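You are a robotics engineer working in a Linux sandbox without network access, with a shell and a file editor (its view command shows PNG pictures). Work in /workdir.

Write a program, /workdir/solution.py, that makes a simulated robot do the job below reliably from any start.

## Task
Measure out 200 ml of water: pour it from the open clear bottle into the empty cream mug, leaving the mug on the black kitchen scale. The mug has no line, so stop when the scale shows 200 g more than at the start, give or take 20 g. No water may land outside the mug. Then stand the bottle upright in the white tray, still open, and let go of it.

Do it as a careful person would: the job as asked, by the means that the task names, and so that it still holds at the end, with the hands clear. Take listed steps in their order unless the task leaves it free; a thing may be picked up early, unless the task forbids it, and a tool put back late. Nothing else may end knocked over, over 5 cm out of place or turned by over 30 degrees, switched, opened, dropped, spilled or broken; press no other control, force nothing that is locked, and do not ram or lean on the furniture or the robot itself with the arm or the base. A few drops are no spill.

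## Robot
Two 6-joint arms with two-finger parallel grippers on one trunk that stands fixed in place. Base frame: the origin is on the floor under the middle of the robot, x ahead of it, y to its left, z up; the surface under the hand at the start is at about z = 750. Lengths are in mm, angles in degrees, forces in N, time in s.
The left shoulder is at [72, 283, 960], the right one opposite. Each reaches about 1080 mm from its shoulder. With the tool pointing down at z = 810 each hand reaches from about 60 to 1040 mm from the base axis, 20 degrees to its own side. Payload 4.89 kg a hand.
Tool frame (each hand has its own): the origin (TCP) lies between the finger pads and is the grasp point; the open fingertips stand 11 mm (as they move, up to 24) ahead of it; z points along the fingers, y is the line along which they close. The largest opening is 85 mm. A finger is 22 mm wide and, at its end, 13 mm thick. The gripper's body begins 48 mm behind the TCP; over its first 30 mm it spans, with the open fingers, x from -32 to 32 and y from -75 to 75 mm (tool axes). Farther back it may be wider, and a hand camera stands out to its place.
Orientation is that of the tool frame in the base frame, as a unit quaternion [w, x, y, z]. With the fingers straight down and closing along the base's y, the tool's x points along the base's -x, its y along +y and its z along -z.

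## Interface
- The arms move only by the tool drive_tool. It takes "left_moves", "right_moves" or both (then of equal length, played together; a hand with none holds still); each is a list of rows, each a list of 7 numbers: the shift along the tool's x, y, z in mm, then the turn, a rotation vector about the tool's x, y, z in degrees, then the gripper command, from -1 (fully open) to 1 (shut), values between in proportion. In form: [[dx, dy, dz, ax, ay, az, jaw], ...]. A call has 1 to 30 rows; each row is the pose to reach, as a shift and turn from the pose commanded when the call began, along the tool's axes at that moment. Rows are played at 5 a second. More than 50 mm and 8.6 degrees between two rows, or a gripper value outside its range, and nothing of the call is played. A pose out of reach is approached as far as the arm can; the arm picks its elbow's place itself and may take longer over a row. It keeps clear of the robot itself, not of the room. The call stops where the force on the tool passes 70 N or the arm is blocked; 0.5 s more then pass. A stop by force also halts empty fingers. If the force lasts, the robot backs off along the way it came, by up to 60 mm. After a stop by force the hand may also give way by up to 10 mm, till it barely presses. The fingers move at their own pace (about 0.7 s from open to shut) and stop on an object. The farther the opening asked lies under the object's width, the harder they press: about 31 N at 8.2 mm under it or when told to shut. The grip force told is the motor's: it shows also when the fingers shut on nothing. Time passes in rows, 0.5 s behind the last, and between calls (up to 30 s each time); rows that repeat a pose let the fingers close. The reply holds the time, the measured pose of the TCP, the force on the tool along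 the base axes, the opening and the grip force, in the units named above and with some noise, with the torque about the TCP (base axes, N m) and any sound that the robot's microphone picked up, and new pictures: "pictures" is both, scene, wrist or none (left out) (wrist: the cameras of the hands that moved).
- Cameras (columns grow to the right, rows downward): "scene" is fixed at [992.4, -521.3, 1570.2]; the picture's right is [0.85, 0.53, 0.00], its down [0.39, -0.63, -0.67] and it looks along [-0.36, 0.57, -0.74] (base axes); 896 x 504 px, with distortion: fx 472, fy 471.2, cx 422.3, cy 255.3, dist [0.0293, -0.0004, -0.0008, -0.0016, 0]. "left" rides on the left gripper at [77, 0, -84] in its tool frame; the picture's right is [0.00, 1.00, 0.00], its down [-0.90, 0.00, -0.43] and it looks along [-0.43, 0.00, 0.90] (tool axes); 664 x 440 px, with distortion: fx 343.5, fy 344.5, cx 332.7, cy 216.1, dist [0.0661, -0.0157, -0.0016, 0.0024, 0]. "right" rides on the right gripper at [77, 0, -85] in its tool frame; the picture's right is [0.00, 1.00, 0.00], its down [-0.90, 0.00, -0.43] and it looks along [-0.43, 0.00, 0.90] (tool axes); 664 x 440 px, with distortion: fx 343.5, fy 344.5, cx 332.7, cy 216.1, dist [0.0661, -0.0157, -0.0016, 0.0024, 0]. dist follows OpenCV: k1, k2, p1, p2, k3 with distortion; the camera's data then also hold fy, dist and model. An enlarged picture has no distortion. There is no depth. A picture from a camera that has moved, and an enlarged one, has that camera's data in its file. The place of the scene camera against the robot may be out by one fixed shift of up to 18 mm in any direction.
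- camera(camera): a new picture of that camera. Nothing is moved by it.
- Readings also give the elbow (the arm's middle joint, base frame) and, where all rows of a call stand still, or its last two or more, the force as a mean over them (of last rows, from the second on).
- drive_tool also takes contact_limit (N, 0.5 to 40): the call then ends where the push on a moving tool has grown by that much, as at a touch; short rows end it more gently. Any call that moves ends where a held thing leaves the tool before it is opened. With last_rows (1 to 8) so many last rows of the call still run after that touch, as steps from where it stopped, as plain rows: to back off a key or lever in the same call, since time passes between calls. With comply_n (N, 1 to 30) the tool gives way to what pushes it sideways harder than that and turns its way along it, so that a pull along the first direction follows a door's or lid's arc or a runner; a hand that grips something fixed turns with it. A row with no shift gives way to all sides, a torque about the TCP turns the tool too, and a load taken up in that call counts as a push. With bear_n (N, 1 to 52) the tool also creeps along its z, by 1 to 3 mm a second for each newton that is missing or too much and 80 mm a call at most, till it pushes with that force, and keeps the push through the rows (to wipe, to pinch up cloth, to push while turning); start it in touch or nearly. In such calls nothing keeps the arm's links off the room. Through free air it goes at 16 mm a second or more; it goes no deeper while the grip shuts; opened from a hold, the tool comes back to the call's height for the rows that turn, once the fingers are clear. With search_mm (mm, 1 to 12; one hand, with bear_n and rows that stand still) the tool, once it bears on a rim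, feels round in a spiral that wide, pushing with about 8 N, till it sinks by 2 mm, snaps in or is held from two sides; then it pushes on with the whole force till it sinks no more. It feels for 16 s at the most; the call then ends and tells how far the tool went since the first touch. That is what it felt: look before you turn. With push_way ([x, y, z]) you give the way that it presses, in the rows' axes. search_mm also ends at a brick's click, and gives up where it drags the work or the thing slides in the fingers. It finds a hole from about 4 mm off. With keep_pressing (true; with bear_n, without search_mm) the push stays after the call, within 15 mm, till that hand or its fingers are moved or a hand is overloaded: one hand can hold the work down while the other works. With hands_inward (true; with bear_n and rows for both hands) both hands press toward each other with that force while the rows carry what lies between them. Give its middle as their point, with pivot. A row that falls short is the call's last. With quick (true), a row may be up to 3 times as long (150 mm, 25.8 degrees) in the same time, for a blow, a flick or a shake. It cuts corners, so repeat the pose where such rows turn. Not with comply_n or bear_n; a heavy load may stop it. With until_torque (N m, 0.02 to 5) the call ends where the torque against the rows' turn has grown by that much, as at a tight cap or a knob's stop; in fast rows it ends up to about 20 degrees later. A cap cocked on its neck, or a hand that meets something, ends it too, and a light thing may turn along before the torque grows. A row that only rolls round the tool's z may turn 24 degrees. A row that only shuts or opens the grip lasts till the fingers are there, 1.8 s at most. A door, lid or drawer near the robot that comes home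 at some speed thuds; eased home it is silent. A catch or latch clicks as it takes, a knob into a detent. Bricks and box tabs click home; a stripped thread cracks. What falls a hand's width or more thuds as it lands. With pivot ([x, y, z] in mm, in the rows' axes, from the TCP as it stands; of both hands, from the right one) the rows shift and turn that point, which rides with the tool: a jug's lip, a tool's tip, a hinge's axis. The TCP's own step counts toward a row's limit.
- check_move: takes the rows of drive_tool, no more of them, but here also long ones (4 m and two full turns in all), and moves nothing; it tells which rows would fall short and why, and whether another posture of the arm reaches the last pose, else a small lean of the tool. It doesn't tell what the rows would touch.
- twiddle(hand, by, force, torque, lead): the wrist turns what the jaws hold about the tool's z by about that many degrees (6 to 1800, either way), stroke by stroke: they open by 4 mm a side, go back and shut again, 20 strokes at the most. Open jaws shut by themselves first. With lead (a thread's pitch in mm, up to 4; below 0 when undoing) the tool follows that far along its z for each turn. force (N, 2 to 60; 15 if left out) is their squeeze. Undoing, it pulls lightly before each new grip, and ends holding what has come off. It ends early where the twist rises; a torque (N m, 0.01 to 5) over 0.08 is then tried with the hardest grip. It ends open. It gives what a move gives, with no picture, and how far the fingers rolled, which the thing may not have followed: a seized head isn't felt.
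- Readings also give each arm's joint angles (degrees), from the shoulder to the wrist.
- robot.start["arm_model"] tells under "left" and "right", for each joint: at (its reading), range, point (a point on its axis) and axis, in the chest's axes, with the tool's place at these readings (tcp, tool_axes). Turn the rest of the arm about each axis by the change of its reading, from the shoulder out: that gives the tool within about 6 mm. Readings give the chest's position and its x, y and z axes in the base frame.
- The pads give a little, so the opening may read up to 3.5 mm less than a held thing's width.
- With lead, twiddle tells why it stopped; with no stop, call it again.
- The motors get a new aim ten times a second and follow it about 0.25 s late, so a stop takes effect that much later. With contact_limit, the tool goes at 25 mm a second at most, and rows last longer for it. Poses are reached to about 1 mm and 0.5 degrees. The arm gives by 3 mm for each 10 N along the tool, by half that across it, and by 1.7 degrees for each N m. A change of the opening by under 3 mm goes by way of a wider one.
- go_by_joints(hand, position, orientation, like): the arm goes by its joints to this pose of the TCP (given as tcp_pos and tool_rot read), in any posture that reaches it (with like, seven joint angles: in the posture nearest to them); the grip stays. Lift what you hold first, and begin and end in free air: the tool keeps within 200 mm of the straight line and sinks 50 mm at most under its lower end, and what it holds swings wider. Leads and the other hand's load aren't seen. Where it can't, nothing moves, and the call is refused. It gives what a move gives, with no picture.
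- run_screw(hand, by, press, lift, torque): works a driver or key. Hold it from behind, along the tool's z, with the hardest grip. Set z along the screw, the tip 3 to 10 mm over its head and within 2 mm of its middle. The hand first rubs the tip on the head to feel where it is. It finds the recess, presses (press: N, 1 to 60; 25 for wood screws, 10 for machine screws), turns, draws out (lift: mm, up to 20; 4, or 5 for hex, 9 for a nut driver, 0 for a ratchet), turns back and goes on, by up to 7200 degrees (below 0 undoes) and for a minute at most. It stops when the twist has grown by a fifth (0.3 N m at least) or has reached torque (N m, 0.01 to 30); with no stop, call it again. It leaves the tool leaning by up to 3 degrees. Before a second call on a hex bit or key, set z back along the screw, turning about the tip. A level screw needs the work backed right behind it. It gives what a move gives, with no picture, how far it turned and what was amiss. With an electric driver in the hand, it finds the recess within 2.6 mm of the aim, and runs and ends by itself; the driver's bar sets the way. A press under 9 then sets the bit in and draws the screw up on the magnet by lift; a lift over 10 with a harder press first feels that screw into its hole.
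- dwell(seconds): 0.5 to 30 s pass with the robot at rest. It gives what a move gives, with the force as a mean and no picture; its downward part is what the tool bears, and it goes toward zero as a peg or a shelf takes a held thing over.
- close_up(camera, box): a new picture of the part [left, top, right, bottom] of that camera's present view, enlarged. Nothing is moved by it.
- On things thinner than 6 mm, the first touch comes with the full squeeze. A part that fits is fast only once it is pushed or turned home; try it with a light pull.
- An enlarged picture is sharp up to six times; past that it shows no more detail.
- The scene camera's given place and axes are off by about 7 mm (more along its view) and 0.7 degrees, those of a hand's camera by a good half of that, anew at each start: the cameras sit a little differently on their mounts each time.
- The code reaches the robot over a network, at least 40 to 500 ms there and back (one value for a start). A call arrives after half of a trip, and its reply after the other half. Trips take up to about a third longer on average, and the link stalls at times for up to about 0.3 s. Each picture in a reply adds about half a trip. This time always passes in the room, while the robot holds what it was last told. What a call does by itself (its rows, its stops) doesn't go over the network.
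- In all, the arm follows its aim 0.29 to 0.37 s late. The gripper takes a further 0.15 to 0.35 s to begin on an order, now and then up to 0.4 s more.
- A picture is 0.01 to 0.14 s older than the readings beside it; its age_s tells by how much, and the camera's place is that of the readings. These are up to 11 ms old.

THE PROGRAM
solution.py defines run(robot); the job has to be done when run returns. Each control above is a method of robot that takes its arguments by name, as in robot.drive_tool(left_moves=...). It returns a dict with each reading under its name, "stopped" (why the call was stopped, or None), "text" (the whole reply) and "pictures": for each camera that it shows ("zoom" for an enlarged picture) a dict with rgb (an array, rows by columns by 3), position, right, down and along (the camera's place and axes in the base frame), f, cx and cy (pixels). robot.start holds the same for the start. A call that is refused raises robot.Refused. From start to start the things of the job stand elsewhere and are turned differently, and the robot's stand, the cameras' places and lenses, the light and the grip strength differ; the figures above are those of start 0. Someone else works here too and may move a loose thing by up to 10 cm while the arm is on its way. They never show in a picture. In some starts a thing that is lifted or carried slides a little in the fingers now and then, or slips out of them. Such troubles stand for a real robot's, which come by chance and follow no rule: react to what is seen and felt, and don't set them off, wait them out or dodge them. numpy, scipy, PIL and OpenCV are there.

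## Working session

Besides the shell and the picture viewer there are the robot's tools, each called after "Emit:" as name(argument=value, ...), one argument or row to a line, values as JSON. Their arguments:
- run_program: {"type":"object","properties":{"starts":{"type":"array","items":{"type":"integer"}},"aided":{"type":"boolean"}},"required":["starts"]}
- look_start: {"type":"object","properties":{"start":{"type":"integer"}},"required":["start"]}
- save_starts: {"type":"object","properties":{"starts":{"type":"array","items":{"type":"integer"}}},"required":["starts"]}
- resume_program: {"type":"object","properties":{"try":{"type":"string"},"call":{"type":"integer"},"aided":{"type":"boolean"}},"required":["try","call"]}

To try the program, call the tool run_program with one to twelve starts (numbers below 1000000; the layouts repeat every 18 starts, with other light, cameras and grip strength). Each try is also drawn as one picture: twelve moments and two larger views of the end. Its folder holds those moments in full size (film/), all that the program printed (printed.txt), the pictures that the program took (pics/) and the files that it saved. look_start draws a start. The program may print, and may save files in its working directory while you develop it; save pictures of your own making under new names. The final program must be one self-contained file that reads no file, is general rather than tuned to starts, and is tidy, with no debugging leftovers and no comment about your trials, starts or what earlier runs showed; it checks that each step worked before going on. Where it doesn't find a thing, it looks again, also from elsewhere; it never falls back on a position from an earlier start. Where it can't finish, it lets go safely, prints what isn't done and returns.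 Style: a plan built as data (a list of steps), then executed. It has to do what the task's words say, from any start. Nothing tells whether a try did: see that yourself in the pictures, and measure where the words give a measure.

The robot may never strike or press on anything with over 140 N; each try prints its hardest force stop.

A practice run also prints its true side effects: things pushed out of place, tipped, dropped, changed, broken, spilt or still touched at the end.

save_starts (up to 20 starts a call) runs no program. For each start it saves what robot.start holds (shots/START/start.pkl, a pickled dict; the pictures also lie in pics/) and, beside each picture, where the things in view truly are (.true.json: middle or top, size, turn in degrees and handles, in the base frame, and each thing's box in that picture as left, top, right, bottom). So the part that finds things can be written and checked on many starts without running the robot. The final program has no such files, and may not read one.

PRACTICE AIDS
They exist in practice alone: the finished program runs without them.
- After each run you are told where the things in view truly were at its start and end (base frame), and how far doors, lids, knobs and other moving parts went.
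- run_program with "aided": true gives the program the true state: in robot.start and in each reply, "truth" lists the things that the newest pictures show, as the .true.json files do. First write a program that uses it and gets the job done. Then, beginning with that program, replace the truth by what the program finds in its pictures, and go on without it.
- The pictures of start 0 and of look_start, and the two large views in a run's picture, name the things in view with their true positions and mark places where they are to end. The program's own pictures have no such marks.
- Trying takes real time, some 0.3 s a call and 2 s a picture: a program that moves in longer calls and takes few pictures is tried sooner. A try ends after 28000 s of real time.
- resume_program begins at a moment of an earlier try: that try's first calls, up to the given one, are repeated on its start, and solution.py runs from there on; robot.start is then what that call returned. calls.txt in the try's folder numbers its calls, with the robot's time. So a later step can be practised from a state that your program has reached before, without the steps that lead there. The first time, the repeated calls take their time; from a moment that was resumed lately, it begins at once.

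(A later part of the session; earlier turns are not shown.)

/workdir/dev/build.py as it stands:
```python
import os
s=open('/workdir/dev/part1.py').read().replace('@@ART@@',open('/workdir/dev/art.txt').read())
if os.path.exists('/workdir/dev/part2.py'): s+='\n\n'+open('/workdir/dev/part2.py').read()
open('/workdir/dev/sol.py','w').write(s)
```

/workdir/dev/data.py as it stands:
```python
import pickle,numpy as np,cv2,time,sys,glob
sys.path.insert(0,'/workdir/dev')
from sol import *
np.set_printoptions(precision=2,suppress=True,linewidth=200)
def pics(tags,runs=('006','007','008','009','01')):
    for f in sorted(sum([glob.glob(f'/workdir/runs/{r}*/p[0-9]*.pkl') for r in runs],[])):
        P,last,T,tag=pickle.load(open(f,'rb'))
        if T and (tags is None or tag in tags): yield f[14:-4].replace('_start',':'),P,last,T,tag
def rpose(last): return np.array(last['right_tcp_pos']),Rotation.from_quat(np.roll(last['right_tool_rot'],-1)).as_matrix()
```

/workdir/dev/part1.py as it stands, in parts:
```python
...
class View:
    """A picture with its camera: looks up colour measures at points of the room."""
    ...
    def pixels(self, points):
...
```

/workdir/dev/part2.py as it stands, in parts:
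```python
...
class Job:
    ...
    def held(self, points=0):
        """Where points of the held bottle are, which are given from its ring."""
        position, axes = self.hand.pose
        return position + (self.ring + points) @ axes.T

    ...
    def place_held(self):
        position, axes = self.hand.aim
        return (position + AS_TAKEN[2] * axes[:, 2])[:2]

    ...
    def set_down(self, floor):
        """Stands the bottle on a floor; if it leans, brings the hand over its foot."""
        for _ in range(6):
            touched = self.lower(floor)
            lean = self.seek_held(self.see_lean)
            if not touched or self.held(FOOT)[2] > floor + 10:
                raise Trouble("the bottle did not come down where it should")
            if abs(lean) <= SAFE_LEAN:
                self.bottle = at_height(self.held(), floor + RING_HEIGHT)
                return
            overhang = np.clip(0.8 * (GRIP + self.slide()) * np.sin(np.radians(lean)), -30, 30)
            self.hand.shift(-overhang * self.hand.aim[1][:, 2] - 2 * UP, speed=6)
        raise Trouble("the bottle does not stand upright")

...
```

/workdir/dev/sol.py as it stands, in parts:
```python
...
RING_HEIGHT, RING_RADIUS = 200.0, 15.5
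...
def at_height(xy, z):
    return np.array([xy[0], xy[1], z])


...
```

View /tmp/a.png

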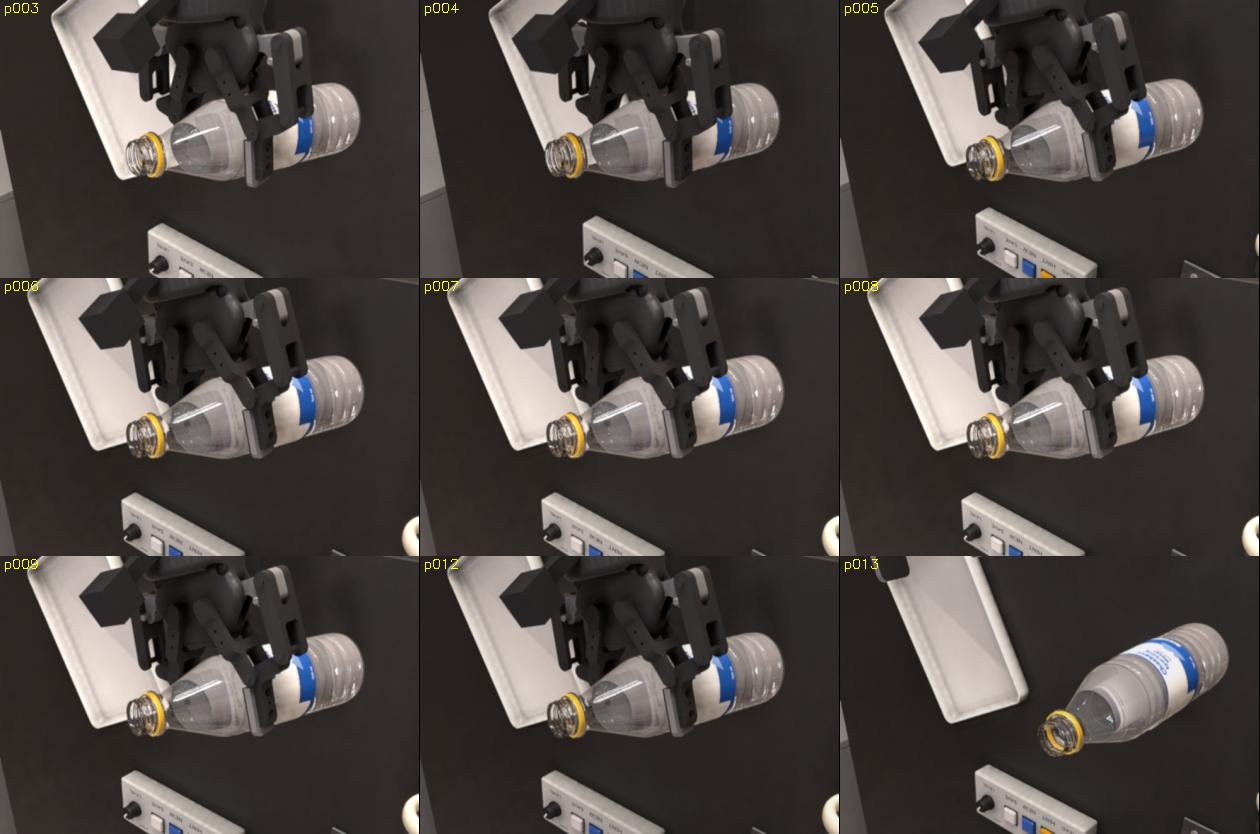

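```bash
cd /workdir/dev; cat > t16.py <<'E'
from data import *
P,last,T,tag=pickle.load(open('../runs/015_start211/p001.pkl','rb'))
V=View(P); p,A=rpose(last); print(p,A,T['water bottle'],last['right_force'])
im=np.ascontiguousarray(P['rgb'][...,::-1]); k=3; im=cv2.resize(im,None,fx=k,fy=k,interpolation=cv2.INTER_CUBIC)
for slide,col in ((31,(0,0,255)),(45,(0,255,0))):
    for h in (0,200):
        a=np.radians(np.arange(0,360,20)); r=27 if h==0 else 15.5
        pts=p+(np.array([h-90-slide,0,-4])+np.c_[0*a,r*np.cos(a),r*np.sin(a)])@A.T
        for q in V.pixels(pts): cv2.circle(im,tuple((k*q+1).astype(int).tolist()),2,col,-1)
cv2.imwrite('/tmp/a.png',im[100:900,500:1600])
E
python t16.py
```

```text
[764.8  29.1 871. ] [[-0.08  0.1   0.99]
 [ 0.64 -0.76  0.13]
 [ 0.77  0.64 -0.  ]] {'name': 'water bottle', 'centre': [764.0, 20.0, 860.0], 'size': [64.0, 64.0, 213.0], 'yaw': -133.0, 'tilt': 39, 'foot_top_z': [749.0, 972.0]} [-0.2, 0.1, 0.0]
```

View /tmp/a.png

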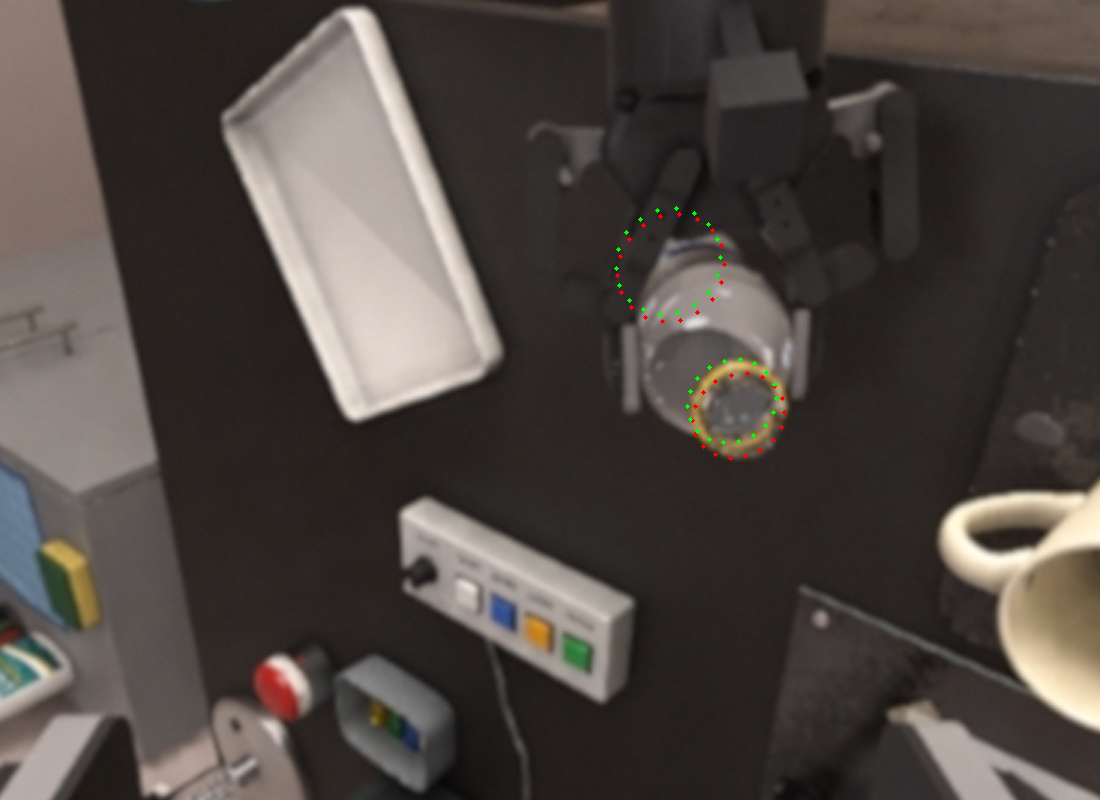

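```bash
cd /workdir/dev; python - <<'E'
s=open('part2.py').read()
s=s.replace('''                self.bottle = at_height(self.held(), floor + RING_HEIGHT)
                return
''','''                return
''')
s=s.replace('''        position, axes = self.hand.aim
        gap = max(''','''        self.bottle = at_height(self.held(), floor + RING_HEIGHT)
        position, axes = self.hand.aim
        gap = max(''')
open('part2.py','w').write(s)
E
python build.py; cd ..; cat dev/sol.py dev/dbg.py > solution.py
```

```text
(no output)
```

Emit:
run_program(
  starts=[211,206,215,22],
  aided=true,
)

```text
start 211: the program ran to its end; ended at 154 s after 93 calls; force stops 0; side effects: none; picture: runs/016_start211/film.png
truly, at the start (base frame, mm): water bottle middle [764.0, -11.0, 856.0], turned -122.0 degrees; mug middle [828.0, 182.0, 815.0], turned -90.0 degrees; piece tray middle [815.0, -315.0, 761.0], turned 120.0 degrees; kitchen scale tare button middle [724.0, 145.0, 769.0], slid to -0.0 (shut 0.0, open 2.0)
truly, at the end (base frame, mm): water bottle middle [808.0, -305.0, 860.0], turned -135.0 degrees; mug middle [828.0, 182.0, 815.0], turned -90.0 degrees; piece tray middle [815.0, -315.0, 761.0], turned 120.0 degrees; kitchen scale middle [810.0, 200.0, 759.0], turned -90.0 degrees; kitchen scale tare button middle [724.0, 145.0, 769.0], slid to -0.0 (shut 0.0, open 2.0); camera shutter middle [1073.0, 191.0, 1225.0], slid to 22.0 (shut 0.0, open 22.0); top brick middle [1025.0, 214.0, 787.0], turned -92.0 degrees; middle brick middle [1025.0, 214.0, 777.0], turned -92.0 degrees; lower brick middle [1025.0, 214.0, 768.0], turned -92.0 degrees; disc middle [1028.0, 274.0, 756.0], turned -40.0 degrees; block middle [1017.0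, 214.0, 758.0], turned -92.0 degrees; foot brick middle [1033.0, 214.0, 758.0], turned -92.0 degrees; level dial middle [1047.0, -240.0, 788.0], turned to 0.0 degrees (shut 0.0, open 70.0); disc middle [1089.0, 211.0, 756.0], turned 60.0 degrees; save key middle [1049.0, -196.0, 781.0], slid to -0.0 (shut 0.0, open 2.0)
truly, parts that move: kitchen scale tare button slides from 0 (shut) to 2 (open) mm: -0 at the start, -0 to -0 on the way, -0 at the end; camera shutter slides from 0 (shut) to 22 (open) mm: 22 at the start, 22 to 22 on the way, 22 at the end; read key slides from 0 (shut) to 2 (open) mm: -0 at the start, -0 to -0 on the way, -0 at the end; hint key slides from 0 (shut) to 2 (open) mm: -0 at the start, -0 to -0 on the way, -0 at the end; new key slides from 0 (shut) to 2 (open) mm: -0 at the start, -0 to -0 on the way, -0 at the end; save key slides from 0 (shut) to 2 (open) mm: -0 at the start, -0 to -0 on the way, -0 at the end; level dial turns from 0 (shut) to 70 (open) degrees: 0 at the start, 0 to 0 on the way, 0 at the end
find the mug, the tray and the bottle: done
note what the scale shows: 300 g
take the bottle: done
pour the water into the mug: 199 g
stand the bottle in the tray: done
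check the amount: 199 g
clock 153.9 pics 42

start 206: the program ran to its end; ended at 150 s after 91 calls; force stops 0; side effects: none; picture: runs/016_start206/film.png
truly, at the start (base frame, mm): water bottle middle [762.0, -83.0, 856.0], turned 123.0 degrees; mug middle [828.0, 132.0, 815.0], turned -90.0 degrees; piece tray middle [820.0, -374.0, 761.0], turned -91.0 degrees; kitchen scale tare button middle [724.0, 95.0, 769.0], slid to -0.0 (shut 0.0, open 2.0); kitchen scale middle [810.0, 150.0, 759.0], turned -90.0 degrees
truly, at the end (base frame, mm): water bottle middle [815.0, -368.0, 860.0], turned 111.0 degrees; mug middle [828.0, 132.0, 815.0], turned -90.0 degrees; piece tray middle [820.0, -374.0, 761.0], turned -91.0 degrees; kitchen scale middle [810.0, 150.0, 759.0], turned -90.0 degrees; lid middle [850.0, 350.0, 756.0], turned -90.0 degrees; kitchen scale tare button middle [724.0, 95.0, 769.0], slid to -0.0 (shut 0.0, open 2.0); camera shutter middle [1073.0, 141.0, 1225.0], slid to 22.0 (shut 0.0, open 22.0); top brick middle [1025.0, 164.0, 787.0], turned -92.0 degrees; middle brick middle [1025.0, 164.0, 777.0], turned -92.0 degrees; lower brick middle [1025.0, 164.0, 768.0], turned -92.0 degrees; disc middle [1028.0, 223.0, 756.0], turned -40.0 degrees; block middle [1017.0, 164.0, 758.0], turned -92.0 degrees; foot brick middle [1033.0, 163.0, 758.0], turned -92.0 degrees; level dial middle [1047.0, -290.0, 788.0], turned to 0.0 degrees (shut 0.0, open 70.0); disc middle [1089.0, 160.0, 756.0], turned 60.0 degrees; save key middle [1049.0, -246.0, 781.0], slid to -0.0 (shut 0.0, open 2.0)
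truly, parts that move: kitchen scale tare button slides from 0 (shut) to 2 (open) mm: -0 at the start, -0 to -0 on the way, -0 at the end; camera shutter slides from 0 (shut) to 22 (open) mm: 22 at the start, 22 to 22 on the way, 22 at the end; read key slides from 0 (shut) to 2 (open) mm: -0 at the start, -0 to -0 on the way, -0 at the end; hint key slides from 0 (shut) to 2 (open) mm: -0 at the start, -0 to -0 on the way, -0 at the end; new key slides from 0 (shut) to 2 (open) mm: -0 at the start, -0 to -0 on the way, -0 at the end; save key slides from 0 (shut) to 2 (open) mm: -0 at the start, -0 to -0 on the way, -0 at the end; level dial turns from 0 (shut) to 70 (open) degrees: 0 at the start, 0 to 0 on the way, 0 at the end
find the mug, the tray and the bottle: done
note what the scale shows: 300 g
take the bottle: done
pour the water into the mug: 195 g
stand the bottle in the tray: done
check the amount: 195 g
clock 149.7 pics 41

start 215: the program ran to its end; ended at 145 s after 93 calls; force stops 0; side effects: none; picture: runs/016_start215/film.png
truly, at the start (base frame, mm): water bottle middle [888.0, 8.0, 856.0], turned -30.0 degrees; mug middle [828.0, 132.0, 815.0], turned -90.0 degrees; piece tray middle [809.0, -335.0, 761.0], turned -44.0 degrees; kitchen scale tare button middle [724.0, 95.0, 769.0], slid to -0.0 (shut 0.0, open 2.0)
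truly, at the end (base frame, mm): water bottle middle [806.0, -324.0, 860.0], turned -66.0 degrees; mug middle [828.0, 132.0, 815.0], turned -90.0 degrees; piece tray middle [809.0, -335.0, 761.0], turned -44.0 degrees; kitchen scale middle [810.0, 150.0, 759.0], turned -90.0 degrees; lid middle [850.0, 350.0, 756.0], turned -90.0 degrees; kitchen scale tare button middle [724.0, 95.0, 769.0], slid to -0.0 (shut 0.0, open 2.0); camera shutter middle [1073.0, 141.0, 1225.0], slid to 22.0 (shut 0.0, open 22.0); top brick middle [1025.0, 164.0, 787.0], turned -92.0 degrees; middle brick middle [1025.0, 164.0, 777.0], turned -92.0 degrees; lower brick middle [1025.0, 164.0, 768.0], turned -92.0 degrees; block middle [1017.0, 164.0, 758.0], turned -92.0 degrees; disc middle [1028.0, 224.0, 756.0], turned -40.0 degrees; foot brick middle [1033.0, 164.0, 758.0], turned -92.0 degrees; level dial middle [1047.0, -290.0, 788.0], turned to 0.0 degrees (shut 0.0, open 70.0); save key middle [1049.0, -246.0, 781.0], slid to -0.0 (shut 0.0, open 2.0); disc middle [1089.0, 161.0, 756.0], turned 60.0 degrees
truly, parts that move: kitchen scale tare button slides from 0 (shut) to 2 (open) mm: -0 at the start, -0 to -0 on the way, -0 at the end; camera shutter slides from 0 (shut) to 22 (open) mm: 22 at the start, 22 to 22 on the way, 22 at the end; read key slides from 0 (shut) to 2 (open) mm: -0 at the start, -0 to -0 on the way, -0 at the end; hint key slides from 0 (shut) to 2 (open) mm: -0 at the start, -0 to -0 on the way, -0 at the end; new key slides from 0 (shut) to 2 (open) mm: -0 at the start, -0 to -0 on the way, -0 at the end; save key slides from 0 (shut) to 2 (open) mm: -0 at the start, -0 to -0 on the way, -0 at the end; level dial turns from 0 (shut) to 70 (open) degrees: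 0 at the start, 0 to 0 on the way, 0 at the end
find the mug, the tray and the bottle: done
note what the scale shows: 300 g
take the bottle: done
pour the water into the mug: 197 g
stand the bottle in the tray: done
check the amount: 197 g
clock 144.5 pics 42

start 22: the program ran to its end; ended at 242 s after 158 calls; force stops 0; side effects: none; picture: runs/016_start22/film.png
truly, at the start (base frame, mm): water bottle middle [813.0, -15.0, 856.0], turned -148.0 degrees; mug middle [878.0, 132.0, 815.0], turned -90.0 degrees; piece tray middle [867.0, -351.0, 761.0], turned -19.0 degrees; kitchen scale tare button middle [774.0, 95.0, 769.0], slid to -0.0 (shut 0.0, open 2.0); kitchen scale middle [860.0, 150.0, 759.0], turned -90.0 degrees
truly, at the end (base frame, mm): water bottle middle [869.0, -343.0, 860.0], turned -160.0 degrees; mug middle [878.0, 132.0, 815.0], turned -90.0 degrees; piece tray middle [867.0, -351.0, 761.0], turned -19.0 degrees; kitchen scale middle [860.0, 150.0, 759.0], turned -90.0 degrees; kitchen scale tare button middle [774.0, 95.0, 769.0], slid to -0.0 (shut 0.0, open 2.0); top brick middle [1075.0, 164.0, 787.0], turned -92.0 degrees; middle brick middle [1075.0, 164.0, 777.0], turned -92.0 degrees; lower brick middle [1075.0, 164.0, 768.0], turned -92.0 degrees; disc middle [1078.0, 223.0, 756.0], turned -40.0 degrees; block middle [1067.0, 164.0, 758.0], turned -92.0 degrees; foot brick middle [1083.0, 163.0, 758.0], turned -92.0 degrees; level dial middle [1097.0, -290.0, 788.0], turned to 0.0 degrees (shut 0.0, open 70.0); save key middle [1099.0, -246.0, 781.0], slid to -0.0 (shut 0.0, open 2.0); disc middle [1139.0, 160.0, 756.0], turned 60.0 degrees; new key middle [1099.0, -212.0, 781.0], slid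 to -0.0 (shut 0.0, open 2.0); key box middle [1095.0, -220.0, 765.0], turned -90.0 degrees
truly, parts that move: kitchen scale tare button slides from 0 (shut) to 2 (open) mm: -0 at the start, -0 to -0 on the way, -0 at the end; read key slides from 0 (shut) to 2 (open) mm: -0 at the start, -0 to -0 on the way, -0 at the end; hint key slides from 0 (shut) to 2 (open) mm: -0 at the start, -0 to -0 on the way, -0 at the end; new key slides from 0 (shut) to 2 (open) mm: -0 at the start, -0 to -0 on the way, -0 at the end; save key slides from 0 (shut) to 2 (open) mm: -0 at the start, -0 to -0 on the way, -0 at the end; level dial turns from 0 (shut) to 70 (open) degrees: 0 at the start, 0 to 0 on the way, 0 at the end
find the mug, the tray and the bottle: done
note what the scale shows: 300 g
take the bottle: the bottle has slid 36 mm in the fingers
take the bottle: the bottle has slid 44 mm in the fingers
take the bottle: the bottle has slid 39 mm in the fingers
take the bottle: done
pour the water into the mug: 196 g
stand the bottle in the tray: done
check the amount: 196 g
clock 241.4 pics 73
```

```bash
cd /workdir; for s in 211 215 22; do echo == $s; grep -v "  pic" runs/016_start$s/log.txt | grep -v "weigh\|locate_bottle" | cut -c1-150; done
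```

```text
== 211
7.3 survey mug [1. 1.] tray [-7. 11.] 0.0 bottle [-3.   2.5]
29.4 approach tcp-bottle [-16.4   1.7   4.6] heading 18
32.4 seek_held ring [110.   0.  -4.] foot 0 tilt 0.0 w 59.2 true [109.6  -0.   -3.7] 0
36.3 seek_held ring [110.   0.  -4.] foot 43 tilt 0.0 w 59.2 true [109.3   0.2  -4. ] 0
42.1 seek_held ring [110.   0.  -4.] foot 43 tilt 0.0 w 59.2 true [109.3   0.2  -4. ] 0
47.4   guarded 11 F [-0.2, 0.6, -4.9] [0.5, 0.7, -5.0] w 59.2 29.3  [856.1, 22.6, 883.9]
49.3 seek_held ring [110.   0.  -4.] foot 44 tilt -0.0 w 59.2 true [109.6   0.1  -3.1] 0
58.3   guarded 21 F [-0.1, 0.7, -4.7] [0.7, 1.1, -4.2] w 59.2 29.6  [848.6, 84.4, 902.7]
104.8   guarded 21 F [0.2, 0.4, -2.5] [-0.2, 0.3, -3.3] w 59.2 30.1  [860.0, 21.9, 881.7]
107.0 seek_held ring [110.   0.  -4.] foot 42 tilt 0.0 w 59.2 true [109.8  -0.7  -4. ] 0
112.9   guarded 12 F [0.1, 0.4, -2.7] [0.3, -0.1, -2.8] w 59.2 29.3  [844.4, -87.1, 882.3]
115.0 seek_held ring [110.   0.  -4.] foot 42 tilt 0.0 w 59.2 true [110.2  -0.4  -3.4] 0
120.8   guarded 12 F [-0.1, -0.6, -2.7] [0.3, -0.2, -2.4] w 59.2 29.8  [827.3, -196.2, 881.8]
122.9 seek_held ring [110.   0.  -4.] foot 42 tilt 0.0 w 59.2 true [109.7  -0.5  -3.3] 0
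128.9   guarded 12 F [-0.2, 0.5, -2.6] [0.0, 0.2, -3.1] w 59.2 29.9  [812.0, -303.9, 881.4]
131.0 seek_held ring [110.   0.  -4.] foot 41 tilt 0.0 w 59.2 true [110.1  -0.3  -4. ] 0
133.0 locate_tray tray [-7.  7.] 0.0
137.6   guarded 22 F [0.2, 0.4, -3.0] [-0.3, -0.2, -0.3] w 59.2 29.7 stopped in row 15  [812.4, -304.8, 843.9]
137.6 lower ring [110.   0.  -4.] foot 4 tilt 0.1 w 59.2 true [110.6  -0.1  -3.4] 0 -> True
139.3 seek_held ring [110.   0.  -4.] foot 4 tilt 0.1 w 59.2 true [110.6  -0.1  -3.4] 0 -> -1
149.1 locate_tray tray [-3.  7.] 0.0
== 215
7.2 survey mug [-4.   0.5] tray [-5. 11.] -1.0 bottle [-8.   3.5]
27.9 approach tcp-bottle [-16.7  -1.6   1.4] heading 32
30.9 seek_held ring [110.   0.  -4.] foot 0 tilt -0.0 w 59.8 true [111.    0.5  -0.8] 0
34.7 seek_held ring [110.   0.  -4.] foot 42 tilt -0.0 w 59.8 true [110.7  -0.2  -0. ] 0
39.6 seek_held ring [110.   0.  -4.] foot 42 tilt -0.0 w 59.8 true [110.7  -0.2  -0. ] 0
43.5   guarded 13 F [0.6, 0.2, -4.1] [0.5, 0.6, -5.1] w 59.8 39.1  [857.0, -30.6, 881.7]
44.9 seek_held ring [110.   0.  -4.] foot 42 tilt 0.0 w 59.8 true [110.8   0.3  -1.1] 0
53.8   guarded 21 F [0.9, -0.1, -5.6] [0.0, -0.2, -5.2] w 59.8 38.4  [849.3, 32.6, 902.4]
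98.5   guarded 21 F [-0.5, -0.2, -2.6] [-0.2, 0.8, -2.8] w 59.3 36.1  [855.9, -31.0, 884.6]
100.8 seek_held ring [109.   0.  -8.] foot 44 tilt 0.0 w 59.3 true [108.9  -0.5  -3.9] 1
106.1   guarded 11 F [0.4, 0.0, -2.4] [-0.8, -0.2, -2.8] w 59.3 36.0  [839.9, -128.1, 882.5]
108.0 seek_held ring [109.   0.  -8.] foot 42 tilt 0.0 w 59.3 true [109.    0.7  -3. ] 1
113.3   guarded 11 F [0.6, -0.1, -3.3] [-1.0, 0.1, -3.1] w 59.3 35.7  [823.9, -227.3, 882.8]
115.2 seek_held ring [109.   0.  -8.] foot 42 tilt 0.0 w 59.3 true [107.7   0.5  -3. ] 1
120.5   guarded 11 F [-0.6, -0.3, -2.8] [0.3, 0.1, -2.8] w 59.3 35.8  [807.2, -323.9, 883.3]
122.4 seek_held ring [109.   0.  -8.] foot 42 tilt 0.0 w 59.3 true [108.2   0.9  -3.3] 1
124.3 locate_tray tray [-9.  3.] -1.0
128.7   guarded 22 F [-1.1, -0.1, -2.9] [1.0, -0.7, 0.7] w 59.3 36.1 stopped in row 14  [808.4, -323.8, 845.9]
128.7 lower ring [109.   0.  -8.] foot 5 tilt 0.2 w 59.3 true [108.6  -0.1  -3.4] 1 -> True
130.4 seek_held ring [109.   0.  -8.] foot 5 tilt 0.2 w 59.3 true [108.6  -0.1  -3.4] 1 -> -2
140.0 locate_tray tray [-5.  7.] -1.0
== 22
7.3 survey mug [6. 3.] tray [1. 7.] -1.0 bottle [2.5 2. ]
29.1 approach tcp-bottle [-16.1  -4.    6.2] heading 16
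32.4 seek_held ring [110.   0.  -4.] foot 0 tilt -0.0 w 59.2 true [110.6  -0.2  -4.7] 0
37.0 seek_held ring [74.  0.  2.] foot 6 tilt -0.0 w 59.2 true [75.1 -0.1 -3.1] 0
38.8 seek_held ring [74.  0.  2.] foot 6 tilt -0.0 w 59.2 true [75.1 -0.1 -3.1] 0
41.4   guarded 14 F [1.2, 0.1, -4.6] [0.0, 0.3, -2.6] w 59.2 23.7 stopped in row 8 ( [818.3, -9.3, 875.1]
41.4 lower ring [74.  0.  2.] foot -1 tilt -0.2 w 59.2 true [75.4  0.1 -2.4] 0 -> True
41.4 seek_held ring [74.  0.  2.] foot -1 tilt -0.2 w 59.2 true [75.4  0.1 -2.4] 0 -> 0
59.0 approach tcp-bottle [-15.8  -3.4   7. ] heading 16
62.0 seek_held ring [110.   0.  -4.] foot 0 tilt -0.0 w 58.8 true [110.6   0.1  -5.9] 0
66.8 seek_held ring [66.5  0.   5. ] foot -1 tilt -0.0 w 59.0 true [66.5 -0.2  1. ] 0
68.7 seek_held ring [66.5  0.   5. ] foot -1 tilt -0.0 w 59.0 true [66.5 -0.2  1. ] 0
70.5   guarded 10 F [-0.8, -1.6, 3.6] [0.0, -0.1, 1.8] w 59.0 23.3 stopped in row 4 ( [820.2, -4.4, 883.0]
70.5 lower ring [66.5  0.   5. ] foot 0 tilt 0.2 w 59.0 true [67.5 -0.2  0.9] 0 -> True
70.5 seek_held ring [66.5  0.   5. ] foot 0 tilt 0.2 w 59.0 true [67.5 -0.2  0.9] 0 -> -1
88.1 approach tcp-bottle [-16.5  -3.4   8.3] heading 17
91.1 seek_held ring [110.   0.  -4.] foot 0 tilt 0.0 w 58.9 true [110.7   0.3  -6.9] 0
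95.8 seek_held ring [70.5  0.   1.5] foot 2 tilt 0.0 w 59.1 true [71.1 -0.2 -1.6] 0
97.7 seek_held ring [70.5  0.   1.5] foot 2 tilt 0.0 w 59.1 true [72.1 -0.2 -1.6] 0
99.8   guarded 11 F [-0.3, -0.5, -4.1] [1.2, 0.3, -2.5] w 59.1 23.7 stopped in row 5 ( [828.3, 1.2, 878.6]
99.8 lower ring [70.5  0.   1.5] foot -1 tilt 0.1 w 59.1 true [71.9 -0.5 -2.2] 0 -> True
99.8 seek_held ring [70.5  0.   1.5] foot -1 tilt 0.1 w 59.1 true [71.9 -0.5 -2.2] 0 -> 1
117.4 approach tcp-bottle [-16.2  -3.5   6.3] heading 17
120.3 seek_held ring [110.   0.  -4.] foot 0 tilt -0.0 w 59.2 true [110.5  -0.3  -5.7] 0
124.2 seek_held ring [109.5  -0.   -1.5] foot 41 tilt -0.0 w 58.6 true [109.7  -0.3  -5.3] 0
129.6 seek_held ring [109.5  -0.   -1.5] foot 41 tilt -0.0 w 58.6 true [109.7  -0.3  -5.3] 0
134.5   guarded 10 F [0.5, 0.0, -5.0] [0.1, -0.2, -5.2] w 58.6 23.6  [906.7, -26.5, 881.5]
136.4 seek_held ring [109.5  -0.   -1.5] foot 41 tilt -0.0 w 58.6 true [110.    0.7  -5.9] 0
145.4   guarded 21 F [-0.3, -0.2, -5.3] [-0.2, -0.3, -3.7] w 58.6 23.7  [898.4, 37.9, 901.8]
191.5   guarded 21 F [-0.5, 0.3, -2.7] [-0.8, -0.2, -2.7] w 59.1 23.3  [911.3, -26.2, 884.0]
193.7 seek_held ring [99.  0. -8.] foot 33 tilt 0.0 w 59.1 true [100.5  -0.3  -7.4] 3
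195.3 seek_held ring [99.  0. -8.] foot 41 tilt 0.0 w 59.1 true [100.3  -0.1  -7.5] 3
201.1   guarded 12 F [0.0, -0.2, -3.5] [0.7, -0.1, -3.5] w 59.1 23.4  [898.1, -132.5, 892.7]
203.1 seek_held ring [99.  0. -8.] foot 42 tilt 0.0 w 59.1 true [100.8  -0.1  -7.1] 3
208.9   guarded 12 F [-0.4, -0.2, -2.9] [0.7, -0.3, -2.1] w 59.1 23.4  [884.5, -237.9, 891.6]
210.8 seek_held ring [99.  0. -8.] foot 41 tilt 0.0 w 59.1 true [100.9   0.4  -7.6] 3
216.5   guarded 12 F [-0.7, 0.6, -1.9] [-0.8, 0.4, -2.9] w 59.1 23.1  [870.8, -343.1, 892.2]
218.4 seek_held ring [99.  0. -8.] foot 41 tilt 0.0 w 59.1 true [100.3   0.2  -7.9] 3
220.4 locate_tray tray [1. 3.] -1.0
225.2   guarded 22 F [0.6, -0.7, -3.7] [0.1, 0.7, 0.4] w 59.1 23.9 stopped in row 16  [871.2, -343.8, 854.6]
225.2 lower ring [99.  0. -8.] foot 4 tilt -0.1 w 59.1 true [99.9 -0.5 -7.2] 3 -> True
226.9 seek_held ring [99.  0. -8.] foot 4 tilt -0.1 w 59.1 true [100.9  -0.5  -7.2] 3 -> -4
236.7 locate_tray tray [1. 3.] -1.0
```

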